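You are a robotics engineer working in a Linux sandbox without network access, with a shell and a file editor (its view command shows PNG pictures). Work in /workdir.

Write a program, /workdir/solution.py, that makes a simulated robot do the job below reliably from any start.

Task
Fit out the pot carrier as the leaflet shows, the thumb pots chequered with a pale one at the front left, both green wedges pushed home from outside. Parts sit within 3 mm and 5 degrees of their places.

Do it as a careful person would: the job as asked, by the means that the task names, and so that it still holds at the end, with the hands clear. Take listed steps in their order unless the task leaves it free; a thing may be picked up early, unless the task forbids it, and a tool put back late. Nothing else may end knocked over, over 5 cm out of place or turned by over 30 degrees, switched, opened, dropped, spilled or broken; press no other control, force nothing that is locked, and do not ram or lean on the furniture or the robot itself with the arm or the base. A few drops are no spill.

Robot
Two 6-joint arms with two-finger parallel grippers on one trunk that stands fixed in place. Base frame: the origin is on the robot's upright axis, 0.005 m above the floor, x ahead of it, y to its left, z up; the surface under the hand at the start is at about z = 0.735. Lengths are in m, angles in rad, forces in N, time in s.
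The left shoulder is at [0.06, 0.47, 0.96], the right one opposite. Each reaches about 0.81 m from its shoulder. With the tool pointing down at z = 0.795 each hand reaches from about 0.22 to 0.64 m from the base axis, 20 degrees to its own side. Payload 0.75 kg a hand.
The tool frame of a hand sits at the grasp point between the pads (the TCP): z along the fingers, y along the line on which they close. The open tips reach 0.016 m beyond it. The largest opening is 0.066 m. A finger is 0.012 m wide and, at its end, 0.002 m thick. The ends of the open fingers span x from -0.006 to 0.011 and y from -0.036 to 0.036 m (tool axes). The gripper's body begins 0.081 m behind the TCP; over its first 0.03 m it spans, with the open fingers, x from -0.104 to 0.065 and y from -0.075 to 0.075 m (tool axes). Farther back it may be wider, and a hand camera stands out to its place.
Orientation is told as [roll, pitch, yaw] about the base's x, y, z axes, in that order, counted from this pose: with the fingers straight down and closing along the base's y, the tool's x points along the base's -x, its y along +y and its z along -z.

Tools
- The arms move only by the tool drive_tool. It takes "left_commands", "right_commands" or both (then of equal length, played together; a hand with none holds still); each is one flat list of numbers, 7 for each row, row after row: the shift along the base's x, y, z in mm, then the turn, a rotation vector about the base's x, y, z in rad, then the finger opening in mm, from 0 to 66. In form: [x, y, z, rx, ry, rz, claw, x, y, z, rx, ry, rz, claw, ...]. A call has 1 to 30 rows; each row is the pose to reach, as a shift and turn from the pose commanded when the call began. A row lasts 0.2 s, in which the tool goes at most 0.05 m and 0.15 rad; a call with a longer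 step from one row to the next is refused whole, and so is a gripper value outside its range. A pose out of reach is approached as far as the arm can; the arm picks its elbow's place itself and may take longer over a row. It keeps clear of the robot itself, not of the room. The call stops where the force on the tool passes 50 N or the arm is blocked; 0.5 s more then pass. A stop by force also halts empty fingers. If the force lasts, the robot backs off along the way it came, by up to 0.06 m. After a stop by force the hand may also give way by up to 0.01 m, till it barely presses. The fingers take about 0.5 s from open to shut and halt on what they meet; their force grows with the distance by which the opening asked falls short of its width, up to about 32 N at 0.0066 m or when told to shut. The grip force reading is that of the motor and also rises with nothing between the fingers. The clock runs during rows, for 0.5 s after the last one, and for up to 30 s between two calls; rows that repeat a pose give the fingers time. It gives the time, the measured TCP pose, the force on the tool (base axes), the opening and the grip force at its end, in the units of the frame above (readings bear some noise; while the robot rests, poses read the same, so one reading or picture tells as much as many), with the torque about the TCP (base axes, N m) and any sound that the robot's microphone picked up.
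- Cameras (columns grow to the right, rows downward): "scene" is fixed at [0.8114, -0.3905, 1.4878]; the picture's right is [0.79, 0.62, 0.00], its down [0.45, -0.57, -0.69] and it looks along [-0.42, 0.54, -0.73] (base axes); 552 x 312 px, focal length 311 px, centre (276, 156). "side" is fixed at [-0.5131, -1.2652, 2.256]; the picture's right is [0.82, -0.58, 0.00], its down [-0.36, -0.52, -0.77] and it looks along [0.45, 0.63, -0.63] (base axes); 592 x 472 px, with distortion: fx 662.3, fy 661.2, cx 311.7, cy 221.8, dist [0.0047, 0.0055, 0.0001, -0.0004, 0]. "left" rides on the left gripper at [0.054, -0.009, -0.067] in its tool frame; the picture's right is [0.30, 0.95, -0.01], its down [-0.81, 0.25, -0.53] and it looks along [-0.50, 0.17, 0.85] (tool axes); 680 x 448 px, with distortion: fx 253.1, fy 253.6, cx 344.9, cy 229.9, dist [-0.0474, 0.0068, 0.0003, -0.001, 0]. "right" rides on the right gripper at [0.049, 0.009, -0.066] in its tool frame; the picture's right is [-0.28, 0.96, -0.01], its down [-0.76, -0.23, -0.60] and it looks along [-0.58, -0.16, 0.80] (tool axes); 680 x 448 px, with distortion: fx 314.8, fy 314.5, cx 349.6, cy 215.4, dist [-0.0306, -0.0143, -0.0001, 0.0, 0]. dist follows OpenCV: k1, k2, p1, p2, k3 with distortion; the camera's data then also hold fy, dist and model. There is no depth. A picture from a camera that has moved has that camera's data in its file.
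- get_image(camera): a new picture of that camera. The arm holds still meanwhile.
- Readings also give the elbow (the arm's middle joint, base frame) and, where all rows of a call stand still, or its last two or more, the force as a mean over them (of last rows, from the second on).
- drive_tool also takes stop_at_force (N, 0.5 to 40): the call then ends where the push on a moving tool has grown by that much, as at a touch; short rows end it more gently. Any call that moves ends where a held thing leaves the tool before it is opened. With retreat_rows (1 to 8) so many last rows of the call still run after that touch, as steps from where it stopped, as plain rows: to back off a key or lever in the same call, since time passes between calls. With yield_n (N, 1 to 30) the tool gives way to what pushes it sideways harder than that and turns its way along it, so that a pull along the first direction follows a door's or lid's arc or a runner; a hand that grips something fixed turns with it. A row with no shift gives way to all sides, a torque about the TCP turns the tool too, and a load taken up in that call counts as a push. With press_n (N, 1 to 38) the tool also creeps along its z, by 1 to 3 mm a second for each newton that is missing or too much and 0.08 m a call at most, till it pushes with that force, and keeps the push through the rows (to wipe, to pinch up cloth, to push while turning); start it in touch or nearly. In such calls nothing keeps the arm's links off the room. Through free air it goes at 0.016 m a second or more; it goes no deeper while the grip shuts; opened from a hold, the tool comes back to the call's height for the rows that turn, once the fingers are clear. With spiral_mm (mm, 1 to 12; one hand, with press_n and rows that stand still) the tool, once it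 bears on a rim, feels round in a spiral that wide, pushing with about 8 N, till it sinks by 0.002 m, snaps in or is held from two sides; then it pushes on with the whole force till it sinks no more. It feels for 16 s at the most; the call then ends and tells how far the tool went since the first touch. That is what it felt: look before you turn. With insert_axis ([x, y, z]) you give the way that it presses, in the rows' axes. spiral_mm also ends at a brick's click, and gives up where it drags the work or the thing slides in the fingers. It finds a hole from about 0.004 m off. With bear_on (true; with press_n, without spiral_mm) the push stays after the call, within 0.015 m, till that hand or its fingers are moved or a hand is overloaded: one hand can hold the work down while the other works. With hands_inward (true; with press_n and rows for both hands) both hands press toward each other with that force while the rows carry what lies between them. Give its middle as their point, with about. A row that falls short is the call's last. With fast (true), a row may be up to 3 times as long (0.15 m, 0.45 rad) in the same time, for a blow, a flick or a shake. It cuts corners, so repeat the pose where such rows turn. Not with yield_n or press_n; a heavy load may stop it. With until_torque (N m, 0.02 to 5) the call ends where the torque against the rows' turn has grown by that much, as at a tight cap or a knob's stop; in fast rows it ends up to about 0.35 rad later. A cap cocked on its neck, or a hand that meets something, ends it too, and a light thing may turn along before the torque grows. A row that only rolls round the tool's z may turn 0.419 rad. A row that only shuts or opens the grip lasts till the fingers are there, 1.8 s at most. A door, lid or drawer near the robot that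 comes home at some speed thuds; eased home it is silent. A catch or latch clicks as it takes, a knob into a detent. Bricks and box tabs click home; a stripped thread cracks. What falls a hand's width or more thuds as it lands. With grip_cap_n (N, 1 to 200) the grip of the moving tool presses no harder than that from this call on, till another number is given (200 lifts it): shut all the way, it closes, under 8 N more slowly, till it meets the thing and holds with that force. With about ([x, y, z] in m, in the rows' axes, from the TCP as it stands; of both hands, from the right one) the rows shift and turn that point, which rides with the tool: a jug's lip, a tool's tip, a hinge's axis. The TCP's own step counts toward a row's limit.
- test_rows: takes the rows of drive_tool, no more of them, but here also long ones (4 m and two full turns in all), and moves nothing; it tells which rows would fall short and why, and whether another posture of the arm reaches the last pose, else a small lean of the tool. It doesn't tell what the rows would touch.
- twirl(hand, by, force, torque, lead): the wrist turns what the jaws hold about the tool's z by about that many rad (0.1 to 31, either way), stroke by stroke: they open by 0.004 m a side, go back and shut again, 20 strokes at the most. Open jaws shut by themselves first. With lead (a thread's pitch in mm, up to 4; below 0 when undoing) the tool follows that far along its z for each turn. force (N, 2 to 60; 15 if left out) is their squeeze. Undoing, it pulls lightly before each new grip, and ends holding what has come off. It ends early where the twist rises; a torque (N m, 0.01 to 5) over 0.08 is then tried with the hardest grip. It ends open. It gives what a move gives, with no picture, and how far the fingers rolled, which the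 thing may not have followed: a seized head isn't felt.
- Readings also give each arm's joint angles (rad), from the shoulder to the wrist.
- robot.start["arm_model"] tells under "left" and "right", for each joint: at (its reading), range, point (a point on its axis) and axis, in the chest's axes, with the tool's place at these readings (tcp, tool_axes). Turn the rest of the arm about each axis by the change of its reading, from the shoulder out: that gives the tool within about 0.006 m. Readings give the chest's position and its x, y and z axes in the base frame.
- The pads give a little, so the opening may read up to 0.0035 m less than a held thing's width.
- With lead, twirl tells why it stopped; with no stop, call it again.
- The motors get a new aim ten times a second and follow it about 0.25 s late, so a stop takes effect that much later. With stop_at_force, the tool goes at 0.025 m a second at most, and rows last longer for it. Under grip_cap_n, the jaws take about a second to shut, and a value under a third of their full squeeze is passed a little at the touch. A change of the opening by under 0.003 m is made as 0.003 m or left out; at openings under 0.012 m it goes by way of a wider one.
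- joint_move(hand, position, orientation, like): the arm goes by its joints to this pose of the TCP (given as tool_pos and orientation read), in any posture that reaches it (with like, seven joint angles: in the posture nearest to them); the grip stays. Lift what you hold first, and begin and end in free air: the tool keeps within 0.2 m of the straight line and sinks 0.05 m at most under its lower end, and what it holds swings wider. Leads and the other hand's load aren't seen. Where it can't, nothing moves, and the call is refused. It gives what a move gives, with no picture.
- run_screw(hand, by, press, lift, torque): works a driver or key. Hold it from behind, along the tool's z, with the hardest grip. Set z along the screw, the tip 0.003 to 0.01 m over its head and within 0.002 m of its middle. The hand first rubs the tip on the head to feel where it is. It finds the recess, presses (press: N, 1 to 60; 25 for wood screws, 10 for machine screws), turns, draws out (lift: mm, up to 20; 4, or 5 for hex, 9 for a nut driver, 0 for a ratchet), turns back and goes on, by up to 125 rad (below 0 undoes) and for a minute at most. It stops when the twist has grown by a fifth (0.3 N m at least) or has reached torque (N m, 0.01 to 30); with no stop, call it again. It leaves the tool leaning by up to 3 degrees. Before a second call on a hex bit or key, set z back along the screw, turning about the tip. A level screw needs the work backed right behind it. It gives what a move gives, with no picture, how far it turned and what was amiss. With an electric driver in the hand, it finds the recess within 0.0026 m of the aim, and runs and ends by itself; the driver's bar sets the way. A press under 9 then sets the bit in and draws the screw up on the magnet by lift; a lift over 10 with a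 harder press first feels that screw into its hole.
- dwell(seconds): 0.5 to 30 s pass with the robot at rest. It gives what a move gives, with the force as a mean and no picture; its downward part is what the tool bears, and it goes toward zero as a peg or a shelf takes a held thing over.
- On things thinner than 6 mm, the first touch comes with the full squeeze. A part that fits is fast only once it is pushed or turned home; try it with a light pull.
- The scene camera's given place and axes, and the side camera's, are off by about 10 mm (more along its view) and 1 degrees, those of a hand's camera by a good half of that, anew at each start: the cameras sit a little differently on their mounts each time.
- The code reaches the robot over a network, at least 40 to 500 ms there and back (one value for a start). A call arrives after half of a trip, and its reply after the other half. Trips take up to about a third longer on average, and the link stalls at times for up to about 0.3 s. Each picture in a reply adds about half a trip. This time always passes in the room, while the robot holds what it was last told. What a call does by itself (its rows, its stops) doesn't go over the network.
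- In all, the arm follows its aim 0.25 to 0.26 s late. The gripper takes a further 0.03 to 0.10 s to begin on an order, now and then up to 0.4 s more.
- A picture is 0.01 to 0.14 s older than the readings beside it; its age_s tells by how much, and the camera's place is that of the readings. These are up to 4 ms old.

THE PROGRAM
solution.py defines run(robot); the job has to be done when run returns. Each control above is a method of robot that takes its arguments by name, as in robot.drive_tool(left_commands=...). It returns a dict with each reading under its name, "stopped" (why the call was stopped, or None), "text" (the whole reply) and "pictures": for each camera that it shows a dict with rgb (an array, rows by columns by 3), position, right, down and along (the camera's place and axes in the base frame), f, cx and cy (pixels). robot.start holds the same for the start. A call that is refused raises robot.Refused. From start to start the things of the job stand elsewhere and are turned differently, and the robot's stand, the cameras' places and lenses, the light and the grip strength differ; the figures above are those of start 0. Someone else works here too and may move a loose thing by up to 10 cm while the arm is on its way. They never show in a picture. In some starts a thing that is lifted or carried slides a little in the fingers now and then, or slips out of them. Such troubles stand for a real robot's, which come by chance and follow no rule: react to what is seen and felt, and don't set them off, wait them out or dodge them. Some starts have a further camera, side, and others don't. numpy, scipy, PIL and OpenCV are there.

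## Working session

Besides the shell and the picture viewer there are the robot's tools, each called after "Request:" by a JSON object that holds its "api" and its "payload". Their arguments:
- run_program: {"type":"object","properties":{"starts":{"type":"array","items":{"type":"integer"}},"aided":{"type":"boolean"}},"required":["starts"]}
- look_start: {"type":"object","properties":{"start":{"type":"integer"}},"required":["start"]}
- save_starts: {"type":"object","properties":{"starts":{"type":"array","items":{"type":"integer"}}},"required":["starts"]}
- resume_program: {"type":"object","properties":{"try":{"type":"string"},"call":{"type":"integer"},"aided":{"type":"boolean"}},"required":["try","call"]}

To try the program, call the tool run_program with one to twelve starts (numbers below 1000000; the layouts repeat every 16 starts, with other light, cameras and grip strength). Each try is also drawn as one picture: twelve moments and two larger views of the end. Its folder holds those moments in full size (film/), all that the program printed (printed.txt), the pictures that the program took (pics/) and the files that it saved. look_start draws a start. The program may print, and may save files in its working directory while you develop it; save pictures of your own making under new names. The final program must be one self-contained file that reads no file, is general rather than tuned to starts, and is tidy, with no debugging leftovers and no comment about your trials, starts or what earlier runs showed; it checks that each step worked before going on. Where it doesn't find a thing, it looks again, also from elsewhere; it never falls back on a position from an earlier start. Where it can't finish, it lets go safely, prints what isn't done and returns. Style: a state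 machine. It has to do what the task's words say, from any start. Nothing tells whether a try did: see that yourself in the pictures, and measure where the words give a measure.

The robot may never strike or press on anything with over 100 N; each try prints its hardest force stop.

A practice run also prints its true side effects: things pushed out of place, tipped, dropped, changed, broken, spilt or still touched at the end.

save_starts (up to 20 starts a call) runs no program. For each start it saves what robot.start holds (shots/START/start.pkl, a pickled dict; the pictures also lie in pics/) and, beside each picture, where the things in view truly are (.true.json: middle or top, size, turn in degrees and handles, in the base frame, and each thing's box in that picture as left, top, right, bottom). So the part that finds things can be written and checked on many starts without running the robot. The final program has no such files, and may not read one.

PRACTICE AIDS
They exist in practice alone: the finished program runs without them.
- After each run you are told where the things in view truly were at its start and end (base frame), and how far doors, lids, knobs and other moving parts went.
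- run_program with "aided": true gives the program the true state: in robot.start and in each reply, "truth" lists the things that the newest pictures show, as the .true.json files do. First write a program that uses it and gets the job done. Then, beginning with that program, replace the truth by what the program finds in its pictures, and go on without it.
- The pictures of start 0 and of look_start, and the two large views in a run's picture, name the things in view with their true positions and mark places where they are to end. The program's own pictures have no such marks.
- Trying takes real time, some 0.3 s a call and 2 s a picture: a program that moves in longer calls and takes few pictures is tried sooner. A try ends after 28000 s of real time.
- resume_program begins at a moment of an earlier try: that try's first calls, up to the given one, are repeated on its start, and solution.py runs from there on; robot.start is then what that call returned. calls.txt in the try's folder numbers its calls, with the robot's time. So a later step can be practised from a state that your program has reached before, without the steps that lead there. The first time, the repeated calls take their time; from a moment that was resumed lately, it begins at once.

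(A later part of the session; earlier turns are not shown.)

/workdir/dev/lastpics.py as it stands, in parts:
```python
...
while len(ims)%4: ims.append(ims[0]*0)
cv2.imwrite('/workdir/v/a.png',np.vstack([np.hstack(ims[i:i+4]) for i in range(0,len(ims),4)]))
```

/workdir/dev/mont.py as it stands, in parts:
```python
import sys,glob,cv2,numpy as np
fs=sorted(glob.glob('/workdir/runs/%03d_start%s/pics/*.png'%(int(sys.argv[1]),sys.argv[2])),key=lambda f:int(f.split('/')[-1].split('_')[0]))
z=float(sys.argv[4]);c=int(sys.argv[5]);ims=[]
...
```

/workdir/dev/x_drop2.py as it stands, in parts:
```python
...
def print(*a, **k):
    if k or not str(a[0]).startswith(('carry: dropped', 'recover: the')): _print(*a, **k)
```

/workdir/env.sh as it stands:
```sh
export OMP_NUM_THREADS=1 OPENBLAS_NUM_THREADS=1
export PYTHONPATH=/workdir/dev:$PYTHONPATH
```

```bash
cd /workdir && cat src/i_job.py
```

```text
# ---------------------------------------------------------------- the job

MOST_TRIES = 14


class State(enum.Enum):
    SURVEY = "survey"
    CHOOSE = "choose"
    SEARCH = "search"
    APPROACH = "approach"
    GRIP = "grip"
    TOW = "tow"
    SLIDE = "slide"
    LIFT = "lift"
    HAND_OVER = "hand_over"
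    CARRY = "carry"
    SET_DOWN = "set_down"
    ENTER = "enter"
    FEED = "feed"
    RELEASE = "release"
    CHECK = "check"
    RECOVER = "recover"
    REVIEW = "review"
    FINISH = "finish"
    END = "end"


class Fitter:
    """The state machine: each state is a method that returns the next state."""

    def __init__(self, robot):
        self.robot, self.scene = robot, Scene(robot.start)
        self.arms = {hand: Arm(robot, self.scene, hand) for hand in self.scene.hands.values()}
        self.eyes = Eyes(self.scene, self.arms)
        self.carrier = self.carrier_place = self.seat = self.move = self.giving = self.watcher = None
        self.seats, self.done, self.reviewed = [], set(), set()
        self.last_seen, self.lost_kinds = None, set()
        self.dither, self.random = np.zeros(6), np.random.default_rng(0)
        self.troubles = self.searches = self.returns = 0

    def run(self):
        state = State.SURVEY
        while state is not State.END:
            try:
                state = getattr(self, state.value)()
            except (Trouble, self.robot.Refused) as trouble:
                state = self.after_trouble(state, trouble)
        undone = [seat.name for seat in self.seats if seat not in self.done]
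        if undone or not self.seats:
            print("Not done:", ", ".join(undone) or "everything, as the carrier wasn't found")
        else:
            print("The pot carrier is fitted out.")

    def after_trouble(self, state, trouble):
        print(f"{state.value}: {trouble}")
        self.troubles += 1
        self.move, self.giving = self.giving or self.move, None
        if state is State.FINISH:
            return State.END
        return State.RECOVER if self.troubles < 25 else State.FINISH

    # ------------------------------------------------------------ helpers

    @property
    def arm(self):
        return self.arms[self.move.hand]

    @property
    def holding(self):
        return self.move is not None and self.scene.held_by(self.move.hand) is not None

    def loose_parts(self, seat):
        parts = [part for part in self.scene.of_kind(seat.kind)
                 if all(part is not other.part for other in self.seats)]
        if seat.pale is None or not parts:
            return parts
        shades = {pot: np.median(pot.shades) for pot in self.scene.of_kind("pot") if pot.shades}
        middle = np.mean(np.percentile(list(shades.values()), (20, 80)))
        return [pot for pot in parts if pot in shades and (shades[pot] > middle) == seat.pale]

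    def errors(self, part, seat):
        """How far the part's leading corners are beside their way in, and have yet to go."""
        corners = np.array(list(itertools.product(*zip(part.solid.low, part.solid.high))))
        home = seat.nearest(part.place, self.scene.scale)
        goals = apply(home, corners * self.scene.scale)
        leading = (goals - goals.mean(0)) @ seat.way < 0
        apart = (apply(part.place, corners * self.scene.scale) - goals)[leading]
        to_go = apart @ seat.way
        return np.abs((apart - np.outer(to_go, seat.way)) @ home[:3, :3]).max(), to_go.max()

    def beside(self):
        return self.errors(self.move.part, self.move.seat)[0]

    def way_left(self):
        return self.errors(self.move.part, self.move.seat)[1]

    def has_entered(self, depth=2.2 * MM):
        gate = self.move.seat.entry * self.scene.scale
        return self.beside() < 8 * MM and self.way_left() < gate - depth

    def is_home(self, part, seat, slack=1.0):
        scale = self.scene.scale
        middle = pose(part.solid.middle * scale)
        error = offset(seat.nearest(part.place, scale) @ middle, part.place @ middle)
        error[2] = max(0, error[2])  # it can't truly be lower than its seat
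        return (np.linalg.norm(error[:3]) < 1.9 * MM * slack
                and np.linalg.norm(error[3:]) < 3.6 * DEG * slack
                and self.errors(part, seat)[1] < 2.2 * MM * slack)

    def tool_at_part(self, height):
        tool = self.move.grip.tool(self.move.part.place, self.move.slack)
        return shifted(tool, rise_of(tool) * height)

    def tool_for(self, height):
        """The tool's pose with the held part that far from home; a wedge keeps its head up."""
        seat, part = self.move.seat, self.move.part
        home = nudged(seat.places(self.scene.scale)[self.move.twin], self.dither)
        early = np.clip(height / 0.026, 0, 1)
        off_the_bottom = UP * (1 - seat.way[2]) * (1 + 0.9 * early) * MM
        return pose(home[:3, 3] + seat.way * height + off_the_bottom,
                    rot_exp(np.cross(seat.way, UP) * early * 2 * DEG) @ home[:3, :3]) @ inv(part.local)

    def off_aim(self, tool, along_weight):
        """How far the held part's ends are from where that tool pose would have them."""
        part, way = self.move.part, self.move.seat.way
        ends = np.outer((-1, 1), part.solid.high * (1, 0, 0))
        apart = apply(tool @ part.local, ends) - apply(part.place, ends)
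        beside = np.linalg.norm(apart - np.outer(apart @ way, way), axis=1)
        return max(*beside, along_weight * abs(apart.mean(0) @ way))

    def hover(self, height, near):
        """Hops to that far from home until the part is seen to have come near enough."""
        for tries in range(14):
            self.arm.hop(self.tool_for(height), self.move.seat.way)
            if self.off_aim(self.tool_for(height), 0.4) < near or tries % 5 == 4:
                self.watch()
                if self.off_aim(self.tool_for(height), 0.4) < 1.25 * near:
                    return
            near *= 1.1
        raise Trouble(f"the arm doesn't hold the {self.move.part.kind} steady")

    def try_elsewhere(self):
        """Shifts and turns the aim a little, in case the pictures mislead."""
        x, y, turn = self.random.uniform(-0.7, 0.7, 3) * MM
        self.dither = np.array([x, y, 0, 0, 0, 0.6 * turn / self.move.part.solid.radius])

    def part_has_moved(self):
        way = offset(self.move.start, self.move.part.place)
        return np.linalg.norm(way[:3]) > 0.01 or np.linalg.norm(way[3:]) > 10 * DEG

    def has_slid(self, slack):
        way = offset(self.move.hold, inv(self.move.part.local) @ AT_PINCH) / slack
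        return np.linalg.norm(way[:3]) > 3 * MM or np.linalg.norm(way[3:]) > 2.5 * DEG

    def check_hold(self):
        move = self.move
        if move.hand.gap < max(move.grip.width - 0.009, 0.0008):
            if not self.giving:
                self.lose(move.part)
            raise Trouble(f"the {move.part.kind} is not in the fingers")

    def unseat(self, part):
        for seat in self.seats:
            if seat.part is part:
                seat.part = None
                self.done.discard(seat)

    def lose(self, part):
        self.unseat(part)
        self.last_seen = part.place[:3, 3]
        self.lost_kinds.add(part.kind)
        self.reviewed.clear()
        if part is not self.carrier:
            self.scene.remove(part)

    def post_watcher(self):
        """Takes the other hand to where its camera sees the part go in."""
        move, seat, other = self.move, self.move.seat, self.scene.other_hand(self.move.hand)
        entering = self.tool_for(seat.entry / 2) @ move.part.local
        keep_off = [shape for height in (0, seat.entry + 0.05)
                    for shape in self.arm.shapes(self.tool_for(height))]
        posted = seat.tight and self.eyes.go_see_part(other, move.part, entering, 0.22, 55,
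                                                      keep_off=keep_off)
        self.watcher = other if posted else None

    def watch(self):
        """Measures the part against its seat, from its own hand and from the other."""
        part, base = self.move.part, self.move.seat.parent
        if self.holding:
            self.check_hold()
            self.scene.loosen(part, jolt(part) / 25 ** 2)
        self.scene.loosen(self.carrier, jolt(self.carrier) / 20 ** 2)
        bases = [base] if base in self.scene.bodies else []
        self.eyes.look(self.move.hand, *bases, part, second=self.watcher)
        if self.holding and bases and (base.misses or part.misses > 1):
            raise Trouble(f"the {part.kind} can't be seen against the {base.kind}")
        if self.holding and self.has_slid(3):
            raise Trouble(f"the {part.kind} has slid in the fingers")

    def let_go(self):
        """Takes any load off the arm, opens the fingers and draws them up; where the part was.

        Pots stand close together, so there the fingers open fully only on their way up.
        """
        move, arm = self.move, self.arm
        if move.seat.tight or move.purpose is Purpose.TOW:
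            arm.follow([move.hand.read], touching=True)
        place, width = move.part.place, max(move.grip.width, move.hand.gap)
        if move.part.kind == "pot" and move.seat.parent is self.carrier:
            arm.ease_open(min(OPEN, width + 0.006))
        else:
            arm.set_claw(min(OPEN, width + LET_GO))
        at_first, arm.claw = arm.claw, min(OPEN, width + LET_GO)
        arm.glide(shifted(move.hand.place, UP * 0.04), 0.01, first_claws=[at_first] * 2)
        return place

    def grip_as_it_is(self):
        grip = copy.copy(self.move.grip)
        grip.local, grip.width = inv(self.move.part.local), max(grip.width, self.move.hand.gap)
        return grip

    def replan_put(self):
        """Fits the move to how the part now sits in the fingers; False if it has to change hands.

        A part that can't reach its seat, or keeps giving trouble, is set aside for a new grip.
        """
        move = self.move
        planner, grip = Planner(self.scene, move.part), self.grip_as_it_is()
        move.hold, is_sign = grip.local @ AT_PINCH, move.part.kind == "sign"
        twin = planner.put(move.hand, grip, move.seat)[1]
        if twin is not None and (move.troubles % 4 < 3 if is_sign else move.troubles < 2):
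            move.twin = twin
            return True
        if is_sign:
            return False
        stages = [{(move.hand, grip): 0}]
        if self.seat.kind == move.part.kind and move.troubles < 3:
            stages.append(planner.puts(self.seat))
        stop = planner.best_stop(*stages)[1]
        if stop:
            move.seat, move.twin = stop, 0
        return stop is not None

    def set_down_here(self):
        """Lowers the held part onto whatever is under it, and lets go."""
        hand, part = self.move.hand, self.move.part
        others, tool = self.scene.shapes([part]), hand.place
        while room_for(self.scene, self.arm.shapes(tool), others, 0.002) > 0.001:
            tool = shifted(tool, -UP * 0.002)
        self.arm.glide(tool, touching=True)
        self.let_go()
        self.lose(part)

    # ------------------------------------------------------------ states

    def survey(self):
        """Looks the table over and finds the carrier and the parts."""
        scene, pictures = self.scene, []
        with scene.looking_back():
            for name, hand in scene.hands.items():
                picture = scene.take_in(hand, self.robot.start["pictures"][name])
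                scene.see_fingers(picture)
                hand.table_hue = picture.table_hue
                pictures.append(picture)
        self.eyes.map_ground(pictures)
        for scatter in (0, 0.04, 0.08):
            pictures += self.eyes.scan_table(scatter)
            with scene.looking_back():
                self.carrier = find_carrier(scene, pictures)
            if self.carrier:
                self.eyes.settle(pictures)
                self.eyes.find_missing(pictures)
                self.seats, self.carrier_place = leaflet_steps(self.carrier), self.carrier.place
                return State.CHOOSE
        return State.FINISH

    def choose(self):
        """Plans the next move toward the first step of the leaflet that isn't done."""
        seat = self.seat = next((seat for seat in self.seats if seat not in self.done), None)
        if self.carrier.misses > 1:
            return State.SEARCH
        if (seat is None or seat.kind == "handle") and not self.done <= self.reviewed:
            return State.REVIEW
        if seat is None:
            return self.choose_way_back()
        parts = [seat.part] if seat.part else self.loose_parts(seat)
        missing = self.scene.missing(seat.kind)
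        if missing and (self.searches < 3 or missing > 2 or not parts):
            return State.SEARCH
        self.searches = 0
        self.move = plan_move(self.scene, parts, seat)[1] if parts else None
        seat.tries += 1 if self.move else 5
        if self.move is None or seat.tries > MOST_TRIES:
            return self.choose_without_move(seat, parts)
        return State.APPROACH

    def choose_without_move(self, seat, parts):
        """Leaves a part that only just sits right; others may be misjudged and are sought anew."""
        if seat.part and self.is_home(seat.part, seat, 1.35):
            self.done.add(seat)
        elif seat.tries > MOST_TRIES:
            print(f"There is no way left to fit the {seat.name}.")
            return State.FINISH
        else:
            for part in parts:
                self.lose(part)
        return State.CHOOSE

    def choose_way_back(self):
        """Has the carrier slid back if it has come far from where it stood."""
        way = offset(self.carrier.place, self.carrier_place)
        self.returns += 1
        if self.returns > 3 or (np.hypot(*way[:2]) < 0.038 and abs(way[5]) < 23 * DEG):
            return State.FINISH
        places = [nudged(self.carrier.place, way * share) for share in (0.8, 1)]
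        self.move = best_of(plan_tows(self.scene, self.carrier, places))[1]
        return State.APPROACH if self.move else State.FINISH

    def search(self):
        """Looks for what is missing, first round where it was last seen, then everywhere."""
        self.searches += 1
        if self.searches > 6:
            print("A part is nowhere to be seen.")
            return State.FINISH
        near, self.last_seen, before = self.last_seen, None, self.carrier.place
        if self.carrier.misses > 1:
            pictures = self.eyes.scan_round(before[:3, 3])
            with self.scene.looking_back():
                if not refind_carrier(self.scene, pictures, self.carrier):
                    return State.SEARCH
            self.carrier_place = self.carrier.place @ inv(before) @ self.carrier_place
            self.eyes.map_ground(pictures)
        else:
            pictures = self.eyes.scan_table(0.04) if near is None else self.eyes.scan_round(near)
            for body in list(self.scene.bodies):
                if body.kind in COUNTS and body.parent is self.scene.table and body.misses > 2:
< truncated lines 339-347 >
...t.part and not self.holding and scene.missing(seat.kind):
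            home = seat.places(scene.scale)[0]
            if support(scene, pictures, seat.kind, home) > 0.8:
                seat.part = scene.add(seat.kind, home, SEATED_PLAY[seat.kind] / 4, self.carrier)
                self.look_closer(self.eyes.nearest_hand(home[:3, 3]), seat)

    def approach(self):
        """Brings the open hand over the part, and sees that this is still there."""
        move, arm = self.move, self.arm
        hand, part = move.hand, move.part
        self.eyes.make_room(hand)
        self.watcher, self.dither = None, np.zeros(6)
        arm.open_aloft(move.opening)
        arm.go_above(self.tool_at_part(0.03))
        self.eyes.look(hand, part, wide=True)
        if not (part.parent.seen if part.seen is None else part.seen):
            if not self.eyes.inspect(hand, part, 1):
                self.lose(part)
                raise Trouble(f"the {part.kind} is no longer where it was")
            arm.open_aloft(move.opening)
        if self.part_has_moved():
            return State.CHOOSE
        arm.reach(self.tool_at_part(0.03))
        return State.GRIP

    def grip(self):
        """Takes the fingers down round the part by sight, and shuts them."""
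        move, arm, reached = self.move, self.arm, []
        sought = [body for body in self.scene.bodies if body in (move.part, move.part.parent)]
        for tries in range(9):
            self.eyes.look(move.hand, move.part, second=self.giving and self.giving.hand)
            if self.part_has_moved() or sum(body.misses for body in sought) >= len(sought):
                if move.part.askew and not self.giving:
                    self.lose(move.part)
                raise Trouble(f"the {move.part.kind} has moved")
            goal = self.tool_at_part(0) @ AT_PINCH
            height = (move.hand.place @ AT_PINCH - goal)[:3, 3] @ rise_of(goal)
            miss = np.abs(offset(self.tool_at_part(height) @ AT_PINCH, move.hand.place @ AT_PINCH)[:3])
            held_up = len(reached) > 2 and min(reached[-2:]) > 1.7 * MM and height > 0.7 * reached[-2]
            ease = MM * (1 + max(held_up, (tries - 2) / 3))
            if abs(height) < 1.7 * ease and (miss < np.array([2, 1.4, 2]) * ease).all():
                arm.set_claw(0)
                on_table = {Purpose.TOW: State.TOW, Purpose.SLIDE: State.SLIDE}
                return on_table.get(move.purpose, State.LIFT)
            if held_up:
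                break
            astride = (miss < np.array([4, 2.2, 4]) * (ease + MM * (height < 0.01))).all()
            reached = reached + [height] if astride else []
            if not arm.glide(self.tool_at_part(0 if astride else 0.025), 0.008):
                break
        raise Trouble(f"the fingers don't get round the {move.part.kind}")

    def tow(self):
        """Draws the part over the table."""
        move, scene, part = self.move, self.scene, self.move.part
        start, goal = part.place, move.seat.places(scene.scale)[0]
        hold = inv(start) @ move.hand.place
        steps = int(np.linalg.norm(((goal - start) @ hold)[:3, 3]) / 0.02) + 1
        for step in range(steps):
            before = move.hand.place
            self.arm.glide(between(start, goal, (step + 1) / steps) @ hold, 0.004, touching=True)
            motion = move.hand.place @ inv(before)
            guess = pose((*(motion @ part.place)[:2, 3], start[2, 3]),
                         rot_z(yaw_of(motion)) @ part.place[:3, :3])
            scene.put(part, scene.table, guess, jolt(part))
            self.eyes.look(move.hand, part)
        self.let_go()
        scene.loosen(part, jolt(part))
        self.eyes.inspect(move.hand, part, 1)
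        if part is self.carrier:
            self.reviewed.clear()
        return State.CHOOSE

    def slide(self):
        """Presses the finger ends on a fallen part and draws it into the open, to be sought anew.

        The arm is softer the farther out it is, so its aim lies deeper there.
        """
        move, arm = self.move, self.arm
        way = (move.seat.places(self.scene.scale)[0] - move.start)[:3, 3]
        reach = np.hypot(*(move.hand.place[:2, 3] - arm.chain.shoulder[:2]))
        pressed = shifted(self.tool_at_part(0), -UP * 0.028 * reach)
        arm.glide(pressed, 0.004, touching=True)
        arm.follow(arm.line(pressed, shifted(pressed, way), 0.004), touching=True, stop_at_force=30)
        self.lose(move.part)
        self.last_seen = move.hand.place[:3, 3]
        arm.rise()
        return State.CHOOSE

    def lift(self):
        """Lifts the part and sees how it sits in the fingers; one that is in its seat stays."""
        move, scene = self.move, self.scene
        hand, part, seat = move.hand, move.part, move.seat
        in_seat = seat.part is part and self.has_entered()
        way_out = next((each.way for each in self.seats if each.part is part), UP)
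        miss = offset(self.tool_at_part(0) @ AT_PINCH, hand.place @ AT_PINCH) * (1, 0, 1, 0, 1, 0)
        squared = nudged(hand.place @ AT_PINCH, -miss) @ inv(move.grip.local @ AT_PINCH)
        unsquared = offset(squared, part.place) * 0.4 * (part.kind not in SLATS)
        self.check_hold()
        self.unseat(part)
        part.askew = move.purpose is Purpose.HAND_OVER
        scene.put(part, hand, squared, np.outer(unsquared, unsquared))
        scene.loosen(part, jolt(part) / 6 + about_pinch(part, doubt(0.12, 0.25 * (part.kind != "sign"))))
        if in_seat:
            move.twin = seat.twin_of(part.place)
            self.post_watcher()
            self.watch()
            return State.FEED if seat.tight else State.SET_DOWN
        if self.giving:
            giver, self.giving = self.arms[self.giving.hand], None
            giver.set_claw(min(OPEN, giver.hand.gap + LET_GO))
            giver.glide(giver.hand.place @ pose(-UP * 0.06))
            self.eyes.make_room(hand)
        else:
            self.arm.glide(shifted(hand.place, way_out * 0.04), 0.01, touching=True)
        self.check_hold()
        self.eyes.look(hand, part)
        return State.CARRY

    def hand_over(self):
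        """Holds the part out to the other hand, which can take it with a better grip."""
        move, part, taker = self.move, self.move.part, self.scene.other_hand(self.move.hand)
        self.seat.tries += 1
        meeting = None
        if part.kind == self.seat.kind and self.seat.tries <= MOST_TRIES:
            meeting = Meeting(self.scene, part, self.seat).best(move.hand, self.grip_as_it_is())[1]
        if meeting is None:
            raise Trouble(f"the other hand can't take the {part.kind} over")
        place, grip = meeting
        self.eyes.make_room(move.hand)
        self.arm.reach(place @ inv(part.local))
        self.check_hold()
        self.eyes.look(move.hand, part)
        self.giving = move
        self.move = Move(taker, part, grip, 0, Meeting.opening(grip), self.seat, 0, Purpose.CARRY)
        self.arm.open_aloft(self.move.opening)
        self.arm.reach(self.tool_at_part(0.03) @ pose(-UP * 0.04))
        self.eyes.look(taker, part, second=move.hand)
        self.arm.glide(self.tool_at_part(0.03))
        return State.GRIP

    def carry(self):
        """Brings the part to just before its seat."""
        move, arm = self.move, self.arm
        if move.purpose is Purpose.HAND_OVER or not self.replan_put():
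            return State.HAND_OVER
        seat, self.dither = move.seat, np.zeros(6)
        clear, aloft = seat.entry + 0.018, UP * (1 - seat.way[2]) * 0.012
        arm.go_above(self.tool_for(clear))
        self.check_hold()
        self.eyes.look(move.hand, self.carrier, move.part, wide=True)
        if seat.parent.misses:
            self.eyes.inspect(move.hand, seat.parent, 1)
            raise Trouble(f"the {seat.parent.kind} has moved")
        if self.has_slid(1):
            return State.CARRY
        self.post_watcher()
        for tries in range(4):
            arm.reach(shifted(self.tool_for(clear), aloft))
            self.watch()
            if self.off_aim(shifted(self.tool_for(clear), aloft), 0) < (4 + tries) * MM:
                return State.ENTER if seat.tight else State.SET_DOWN
        raise Trouble(f"the arm doesn't bring the {move.part.kind} to its place")

    def set_down(self):
        """Lowers the part onto its place, and tries again until it stands right."""
        move, seat = self.move, self.move.seat
        for tries in range(6):
            self.hover(5 * MM, 0.8 * MM if seat is self.seat else 3 * MM)
            self.arm.dip(self.way_left() + (0.8 + 0.5 * tries) * MM, UP)
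            self.watch()
            if self.way_left() < (1.3 + 0.4 * tries) * MM:
                if seat is not self.seat or self.is_home(move.part, seat, 0.7 + 0.1 * tries):
                    return State.RELEASE
                miss = offset(seat.nearest(move.part.place, self.scene.scale), move.part.place)
                self.dither[:2] -= np.clip(miss[:2], -2 * MM, 2 * MM) / 2
        raise Trouble(f"the {move.part.kind} doesn't come down on its place")

    def enter(self):
        """Lines the part up and dips it into its seat, aiming off by what the dips have drifted."""
        move, seat = self.move, self.move.seat
        gate = seat.entry * self.scene.scale
        before, near = (2.5 * MM, 0.9 * MM) if seat.kind == "wedge" else (4 * MM, 0.55 * MM)
        for tries in range(8):
            self.dither = np.zeros(6)
            if tries > 1 and tries % 3:
                self.try_elsewhere()
            lead = np.sum(move.drifts, 0) / (len(move.drifts) + 1) * seat.way[2]
            self.dither[:2] -= lead
            self.hover(gate + before, near)
            self.dither[:2] += lead
            lined_up, hold = move.part.place, move.part.local
            for _ in range(2):
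                self.arm.dip(self.way_left() - gate + 4.5 * MM, seat.way)
                self.watch()
                if self.has_entered():
                    return State.FEED
                if not self.has_entered(0.7 * MM):
                    break
            drift = offset(lined_up, move.hand.place @ hold)[:2]
            swing = offset(hold, move.part.local)[:2]
            move.drifts.append(np.clip(drift, -3.5 * MM, 3.5 * MM) + np.clip(swing, -MM, MM))
        raise Trouble(f"the {move.part.kind} won't go in")

    def feed(self):
        """Pushes the part home by steps, and eases off where it sticks."""
        gates, stalls = self.move.seat.gates * self.scene.scale, 0
        most_stalls = 3 if self.move.part.kind == "wedge" else 5
        while (left := self.way_left()) > 0.8 * MM and stalls < most_stalls:
            height = max(left - (0.008 if stalls else 0.016), -1.5 * MM,
                         *(gate - 6 * MM for gate in gates if gate < left + 1.5 * MM))
            self.arm.glide(self.tool_for(height), 0.004, touching=True)
            self.watch()
            if self.way_left() > 0.7 * left + 0.3 * height:
                if self.way_left() < 1.6 * MM:
                    break
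                stalls += 1
                self.try_elsewhere()
                self.arm.glide(self.tool_for(self.way_left() + 2.5 * MM), touching=True)
                self.watch()
        if not self.has_entered():
            raise Trouble(f"the {self.move.part.kind} won't go in")
        return State.RELEASE

    def release(self):
        move, scene, place = self.move, self.scene, self.let_go()
        sunk = (move.seat.nearest(place, scene.scale) - place)[2, 3]
        scene.put(move.part, move.seat.parent, shifted(place, UP * max(0, sunk)),
                  doubt((0.2, 0.2, 0.6), 0.3))
        move.seat.part = move.part
        for body in scene.bodies:
            if body is move.part or body.parent is self.carrier:
                scene.loosen(body, jolt(body) / (5 if body is move.part else 20))
        return State.CHECK

    def check(self):
        """Sees whether the part sits in its place, from more sides where one look leaves doubt."""
        seat, part = self.move.seat, self.move.part
        self.watch()
        if seat is self.seat:
            self.done.add(seat)
            self.reviewed.discard(seat)
            if not (part.seen and self.is_home(part, seat, 0.85)):
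                self.look_closer(self.move.hand, seat)
        return State.CHOOSE

    def look_closer(self, hand, seat, slack=1.0):
        self.done.discard(seat)
        self.eyes.make_room(hand)
        if not self.eyes.inspect(hand, seat.part, 2):
            self.lose(seat.part)
            raise Trouble(f"the {seat.name} doesn't show in its seat")
        if self.is_home(seat.part, seat, slack):
            self.done.add(seat)

    def recover(self):
        """Backs the hands out after trouble; a held part gets another try or is set aside.

        A wedge is left in its slot, as it might drag the carrier along.
        """
        move = self.move
        if move:
            move.part.failed_holds.append((move.hand, move.grip))
        if self.holding:
            move.troubles += 1
            if move.seat.kind == "wedge" and move.seat.tight and self.has_entered():
                return State.RELEASE
            if move.troubles > (10 if move.part.kind == "sign" else 4):
                self.set_down_here()
            else:
                back = move.seat.entry + 0.02 - self.way_left()
                if back > 0 and self.beside() < 0.02:
                    self.arm.glide(shifted(move.hand.place, move.seat.way * back), touching=True)
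                self.arm.rise()
                self.eyes.make_room(move.hand)
                self.check_hold()
                self.eyes.look(move.hand, self.carrier, move.part, wide=True)
                return State.SEARCH if self.carrier.misses > 1 else State.CARRY
        for arm in self.arms.values():
            if arm.claw < arm.hand.gap - 0.002:
                arm.set_claw(min(OPEN, arm.hand.gap + LET_GO))
            arm.rise()
        return State.CHOOSE if self.seats else State.SURVEY

    def review(self):
        """Looks over what stands out of the carrier, and takes back any step that has not held."""
        hand = self.eyes.nearest_hand(self.carrier.place[:3, 3])
        seats = [seat for seat in self.seats if seat in self.done and "divider" not in seat.kind]
        self.reviewed = set(self.done)
        self.eyes.make_room(hand)
        self.eyes.inspect(hand, self.carrier, 2, [seat.part for seat in seats])
        for seat in seats:
            if seat.part.misses or not self.is_home(seat.part, seat, 1.15):
                self.look_closer(hand, seat, 1.2)
        return State.CHOOSE

    def finish(self):
        if self.holding:
            self.set_down_here()
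        for arm in self.arms.values():
            arm.rise()
        for arm in self.arms.values():
            arm.park()
        return State.END


def run(robot):
    Fitter(robot).run()
```

```bash
cd /workdir && . ./env.sh && cat > dev/montc.py <<'E'
# montc.py run start first_call last_call step zoom cols : montage by call number -> v/a.png
import sys,glob,cv2,numpy as np
num=lambda f:int(f.split('/')[-1].split('_')[0])
fs=sorted(glob.glob('/workdir/runs/%03d_start%s/pics/*.png'%(int(sys.argv[1]),sys.argv[2])),key=num)
fs=[f for f in fs if int(sys.argv[3])<=num(f)<=int(sys.argv[4])][::int(sys.argv[5])]
z=float(sys.argv[6]);c=int(sys.argv[7]);ims=[]
for f in fs:
    im=cv2.resize(cv2.imread(f),(int(680*z),int(448*z)));cv2.putText(im,f.split('/')[-1][:-4],(3,15),0,.5,(0,255,255));ims.append(im)
while len(ims)%c: ims.append(ims[0]*0)
cv2.imwrite('/workdir/v/a.png',np.vstack([np.hstack(ims[i:i+c]) for i in range(0,len(ims),c)]));print(len(fs))
E
ls runs/040_start245/pics | grep png | sort -n | tail -3; python3 dev/montc.py 40 245 835 1100 3 0.36 6
```

```text
1126_left.png
1128_left.png
1130_left.png
38
```

View /workdir/v/a.png

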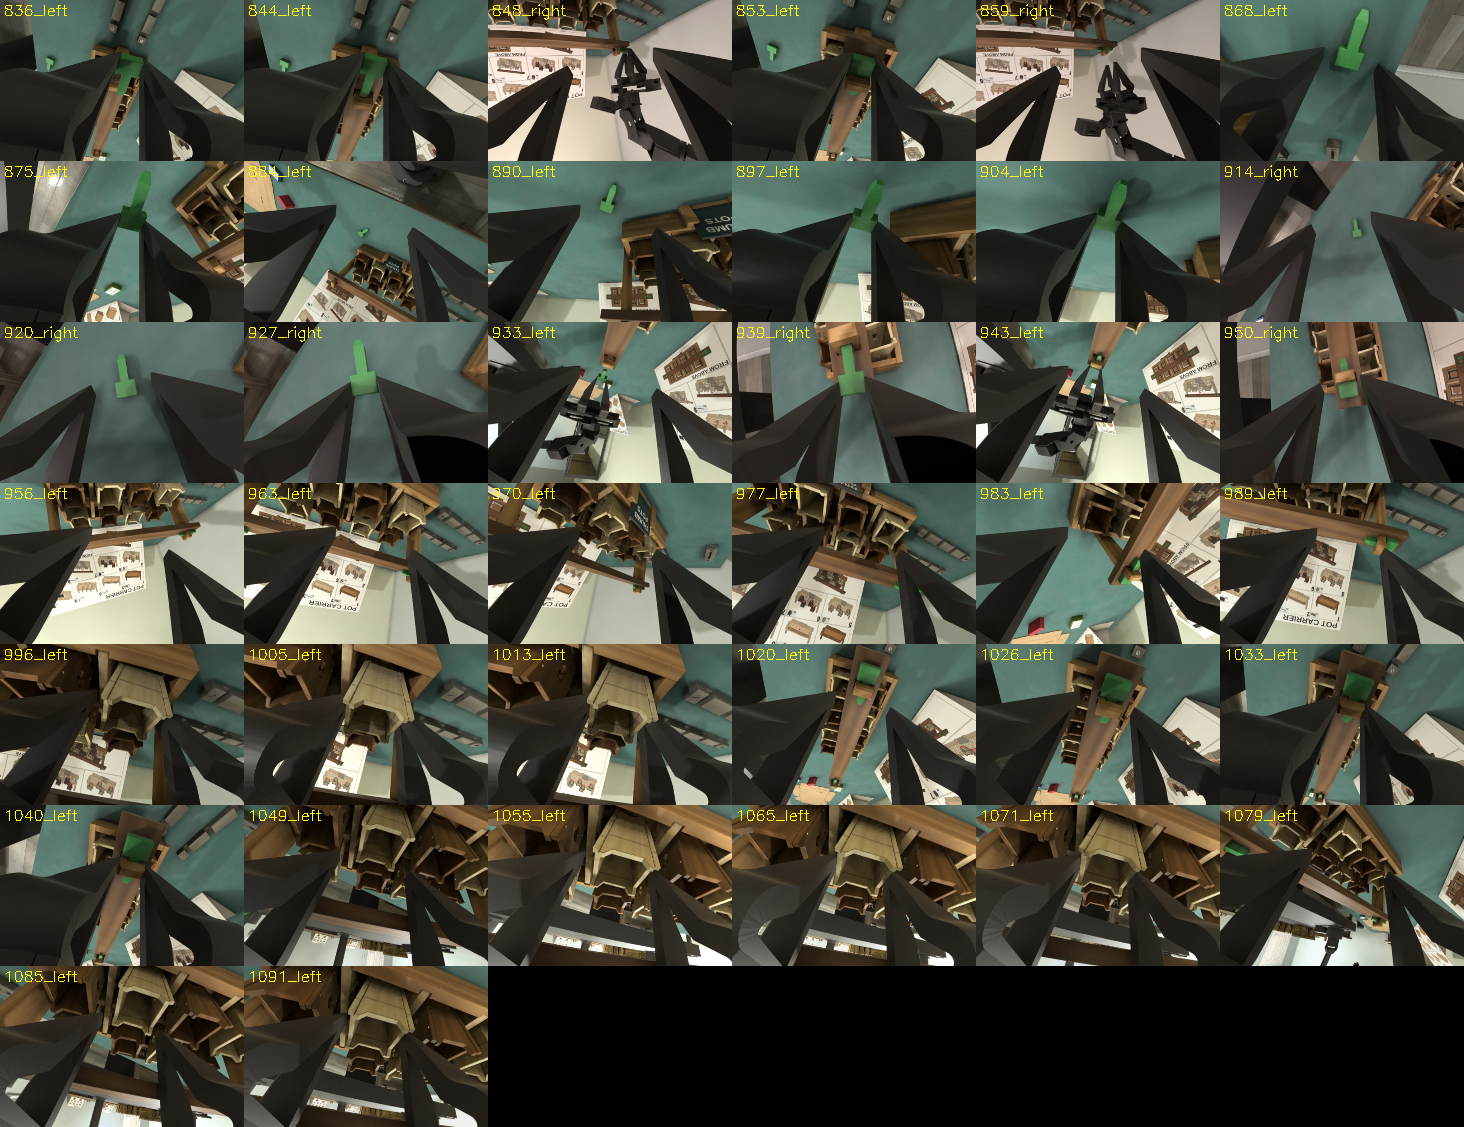

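```bash
cd /workdir && . ./env.sh && ls runs/040_start245/pics | grep png | sort -n | awk -F_ '$1>=860 && $1<=965' | tr '\n' ' '; python3 dev/montc.py 40 245 875 916 1 0.5 4
```

```text
864_left.png 866_left.png 868_left.png 870_left.png 873_left.png 875_left.png 880_left.png 882_left.png 884_left.png 886_left.png 888_left.png 890_left.png 892_left.png 894_left.png 897_left.png 899_left.png 901_left.png 904_left.png 906_left.png 910_left.png 914_right.png 916_right.png 918_right.png 920_right.png 922_right.png 924_right.png 927_right.png 929_right.png 932_right.png 933_left.png 936_right.png 937_left.png 939_right.png 940_left.png 942_right.png 943_left.png 945_right.png 946_left.png 950_right.png 951_left.png 954_left.png 956_left.png 959_left.png 961_left.png 963_left.png 17
```

View /workdir/v/a.png

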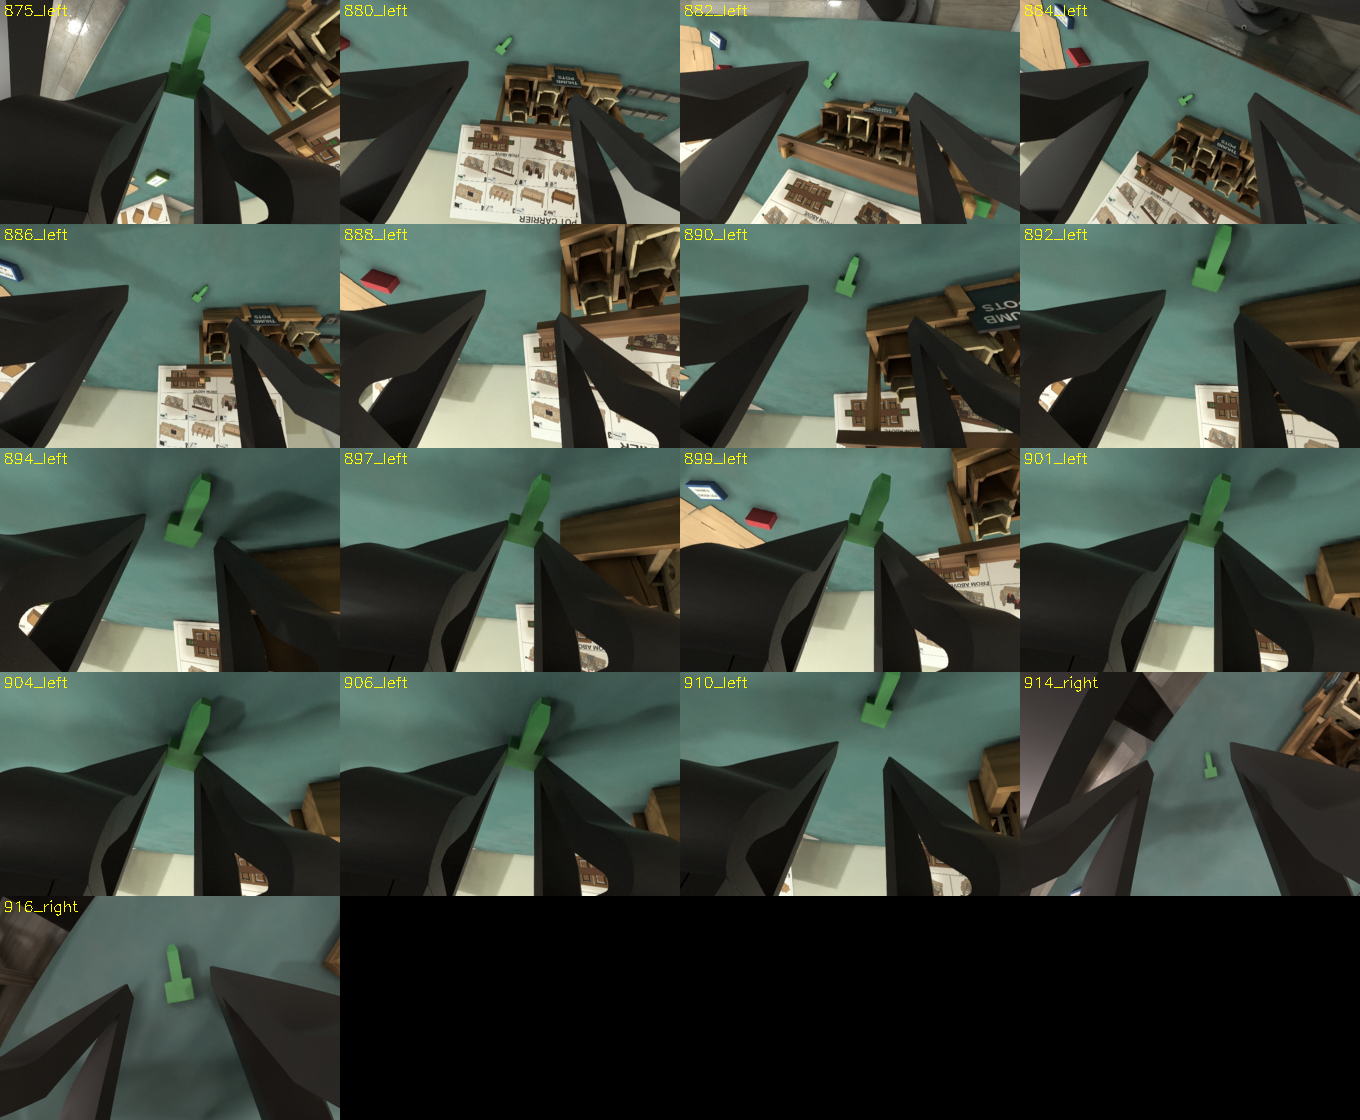

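```bash
cd /workdir && . ./env.sh && python3 dev/montc.py 40 245 929 961 1 0.5 4; ls runs/040_start245/film; sed -n 855,897p runs/040_start245/calls.txt | tr '\n' '|'
```

```text
17
00_0s.png
01_47s.png
02_126s.png
03_180s.png
04_301s.png
05_449s.png
06_687s.png
07_951s.png
08_1174s.png
09_1376s.png
10_1696s.png
11_1940s.png
855 1458.7 s drive_tool|856 1460.0 s drive_tool|857 1465.5 s drive_tool|858 1465.6 s get_image|859 1467.5 s drive_tool|860 1467.7 s get_image|861 1469.0 s drive_tool|862 1469.1 s get_image|863 1470.4 s drive_tool|864 1470.6 s get_image|865 1472.4 s drive_tool|866 1472.6 s get_image|867 1473.9 s drive_tool|868 1474.0 s get_image|869 1475.9 s drive_tool|870 1477.5 s drive_tool|871 1477.7 s get_image|872 1482.2 s drive_tool|873 1482.4 s get_image|874 1488.0 s drive_tool|875 1489.3 s drive_tool|876 1489.5 s get_image|877 1489.8 s get_image|878 1492.7 s drive_tool|879 1495.2 s drive_tool|880 1495.3 s get_image|881 1495.6 s get_image|882 1497.1 s drive_tool|883 1497.3 s get_image|884 1497.6 s get_image|885 1499.9 s drive_tool|886 1500.1 s get_image|887 1500.4 s get_image|888 1502.3 s drive_tool|889 1502.5 s get_image|890 1502.8 s get_image|891 1504.2 s drive_tool|892 1506.0 s drive_tool|893 1507.7 s drive_tool|894 1507.8 s get_image|895 1508.1 s get_image|896 1515.2 s drive_tool|897 1518.9 s drive_tool|
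```

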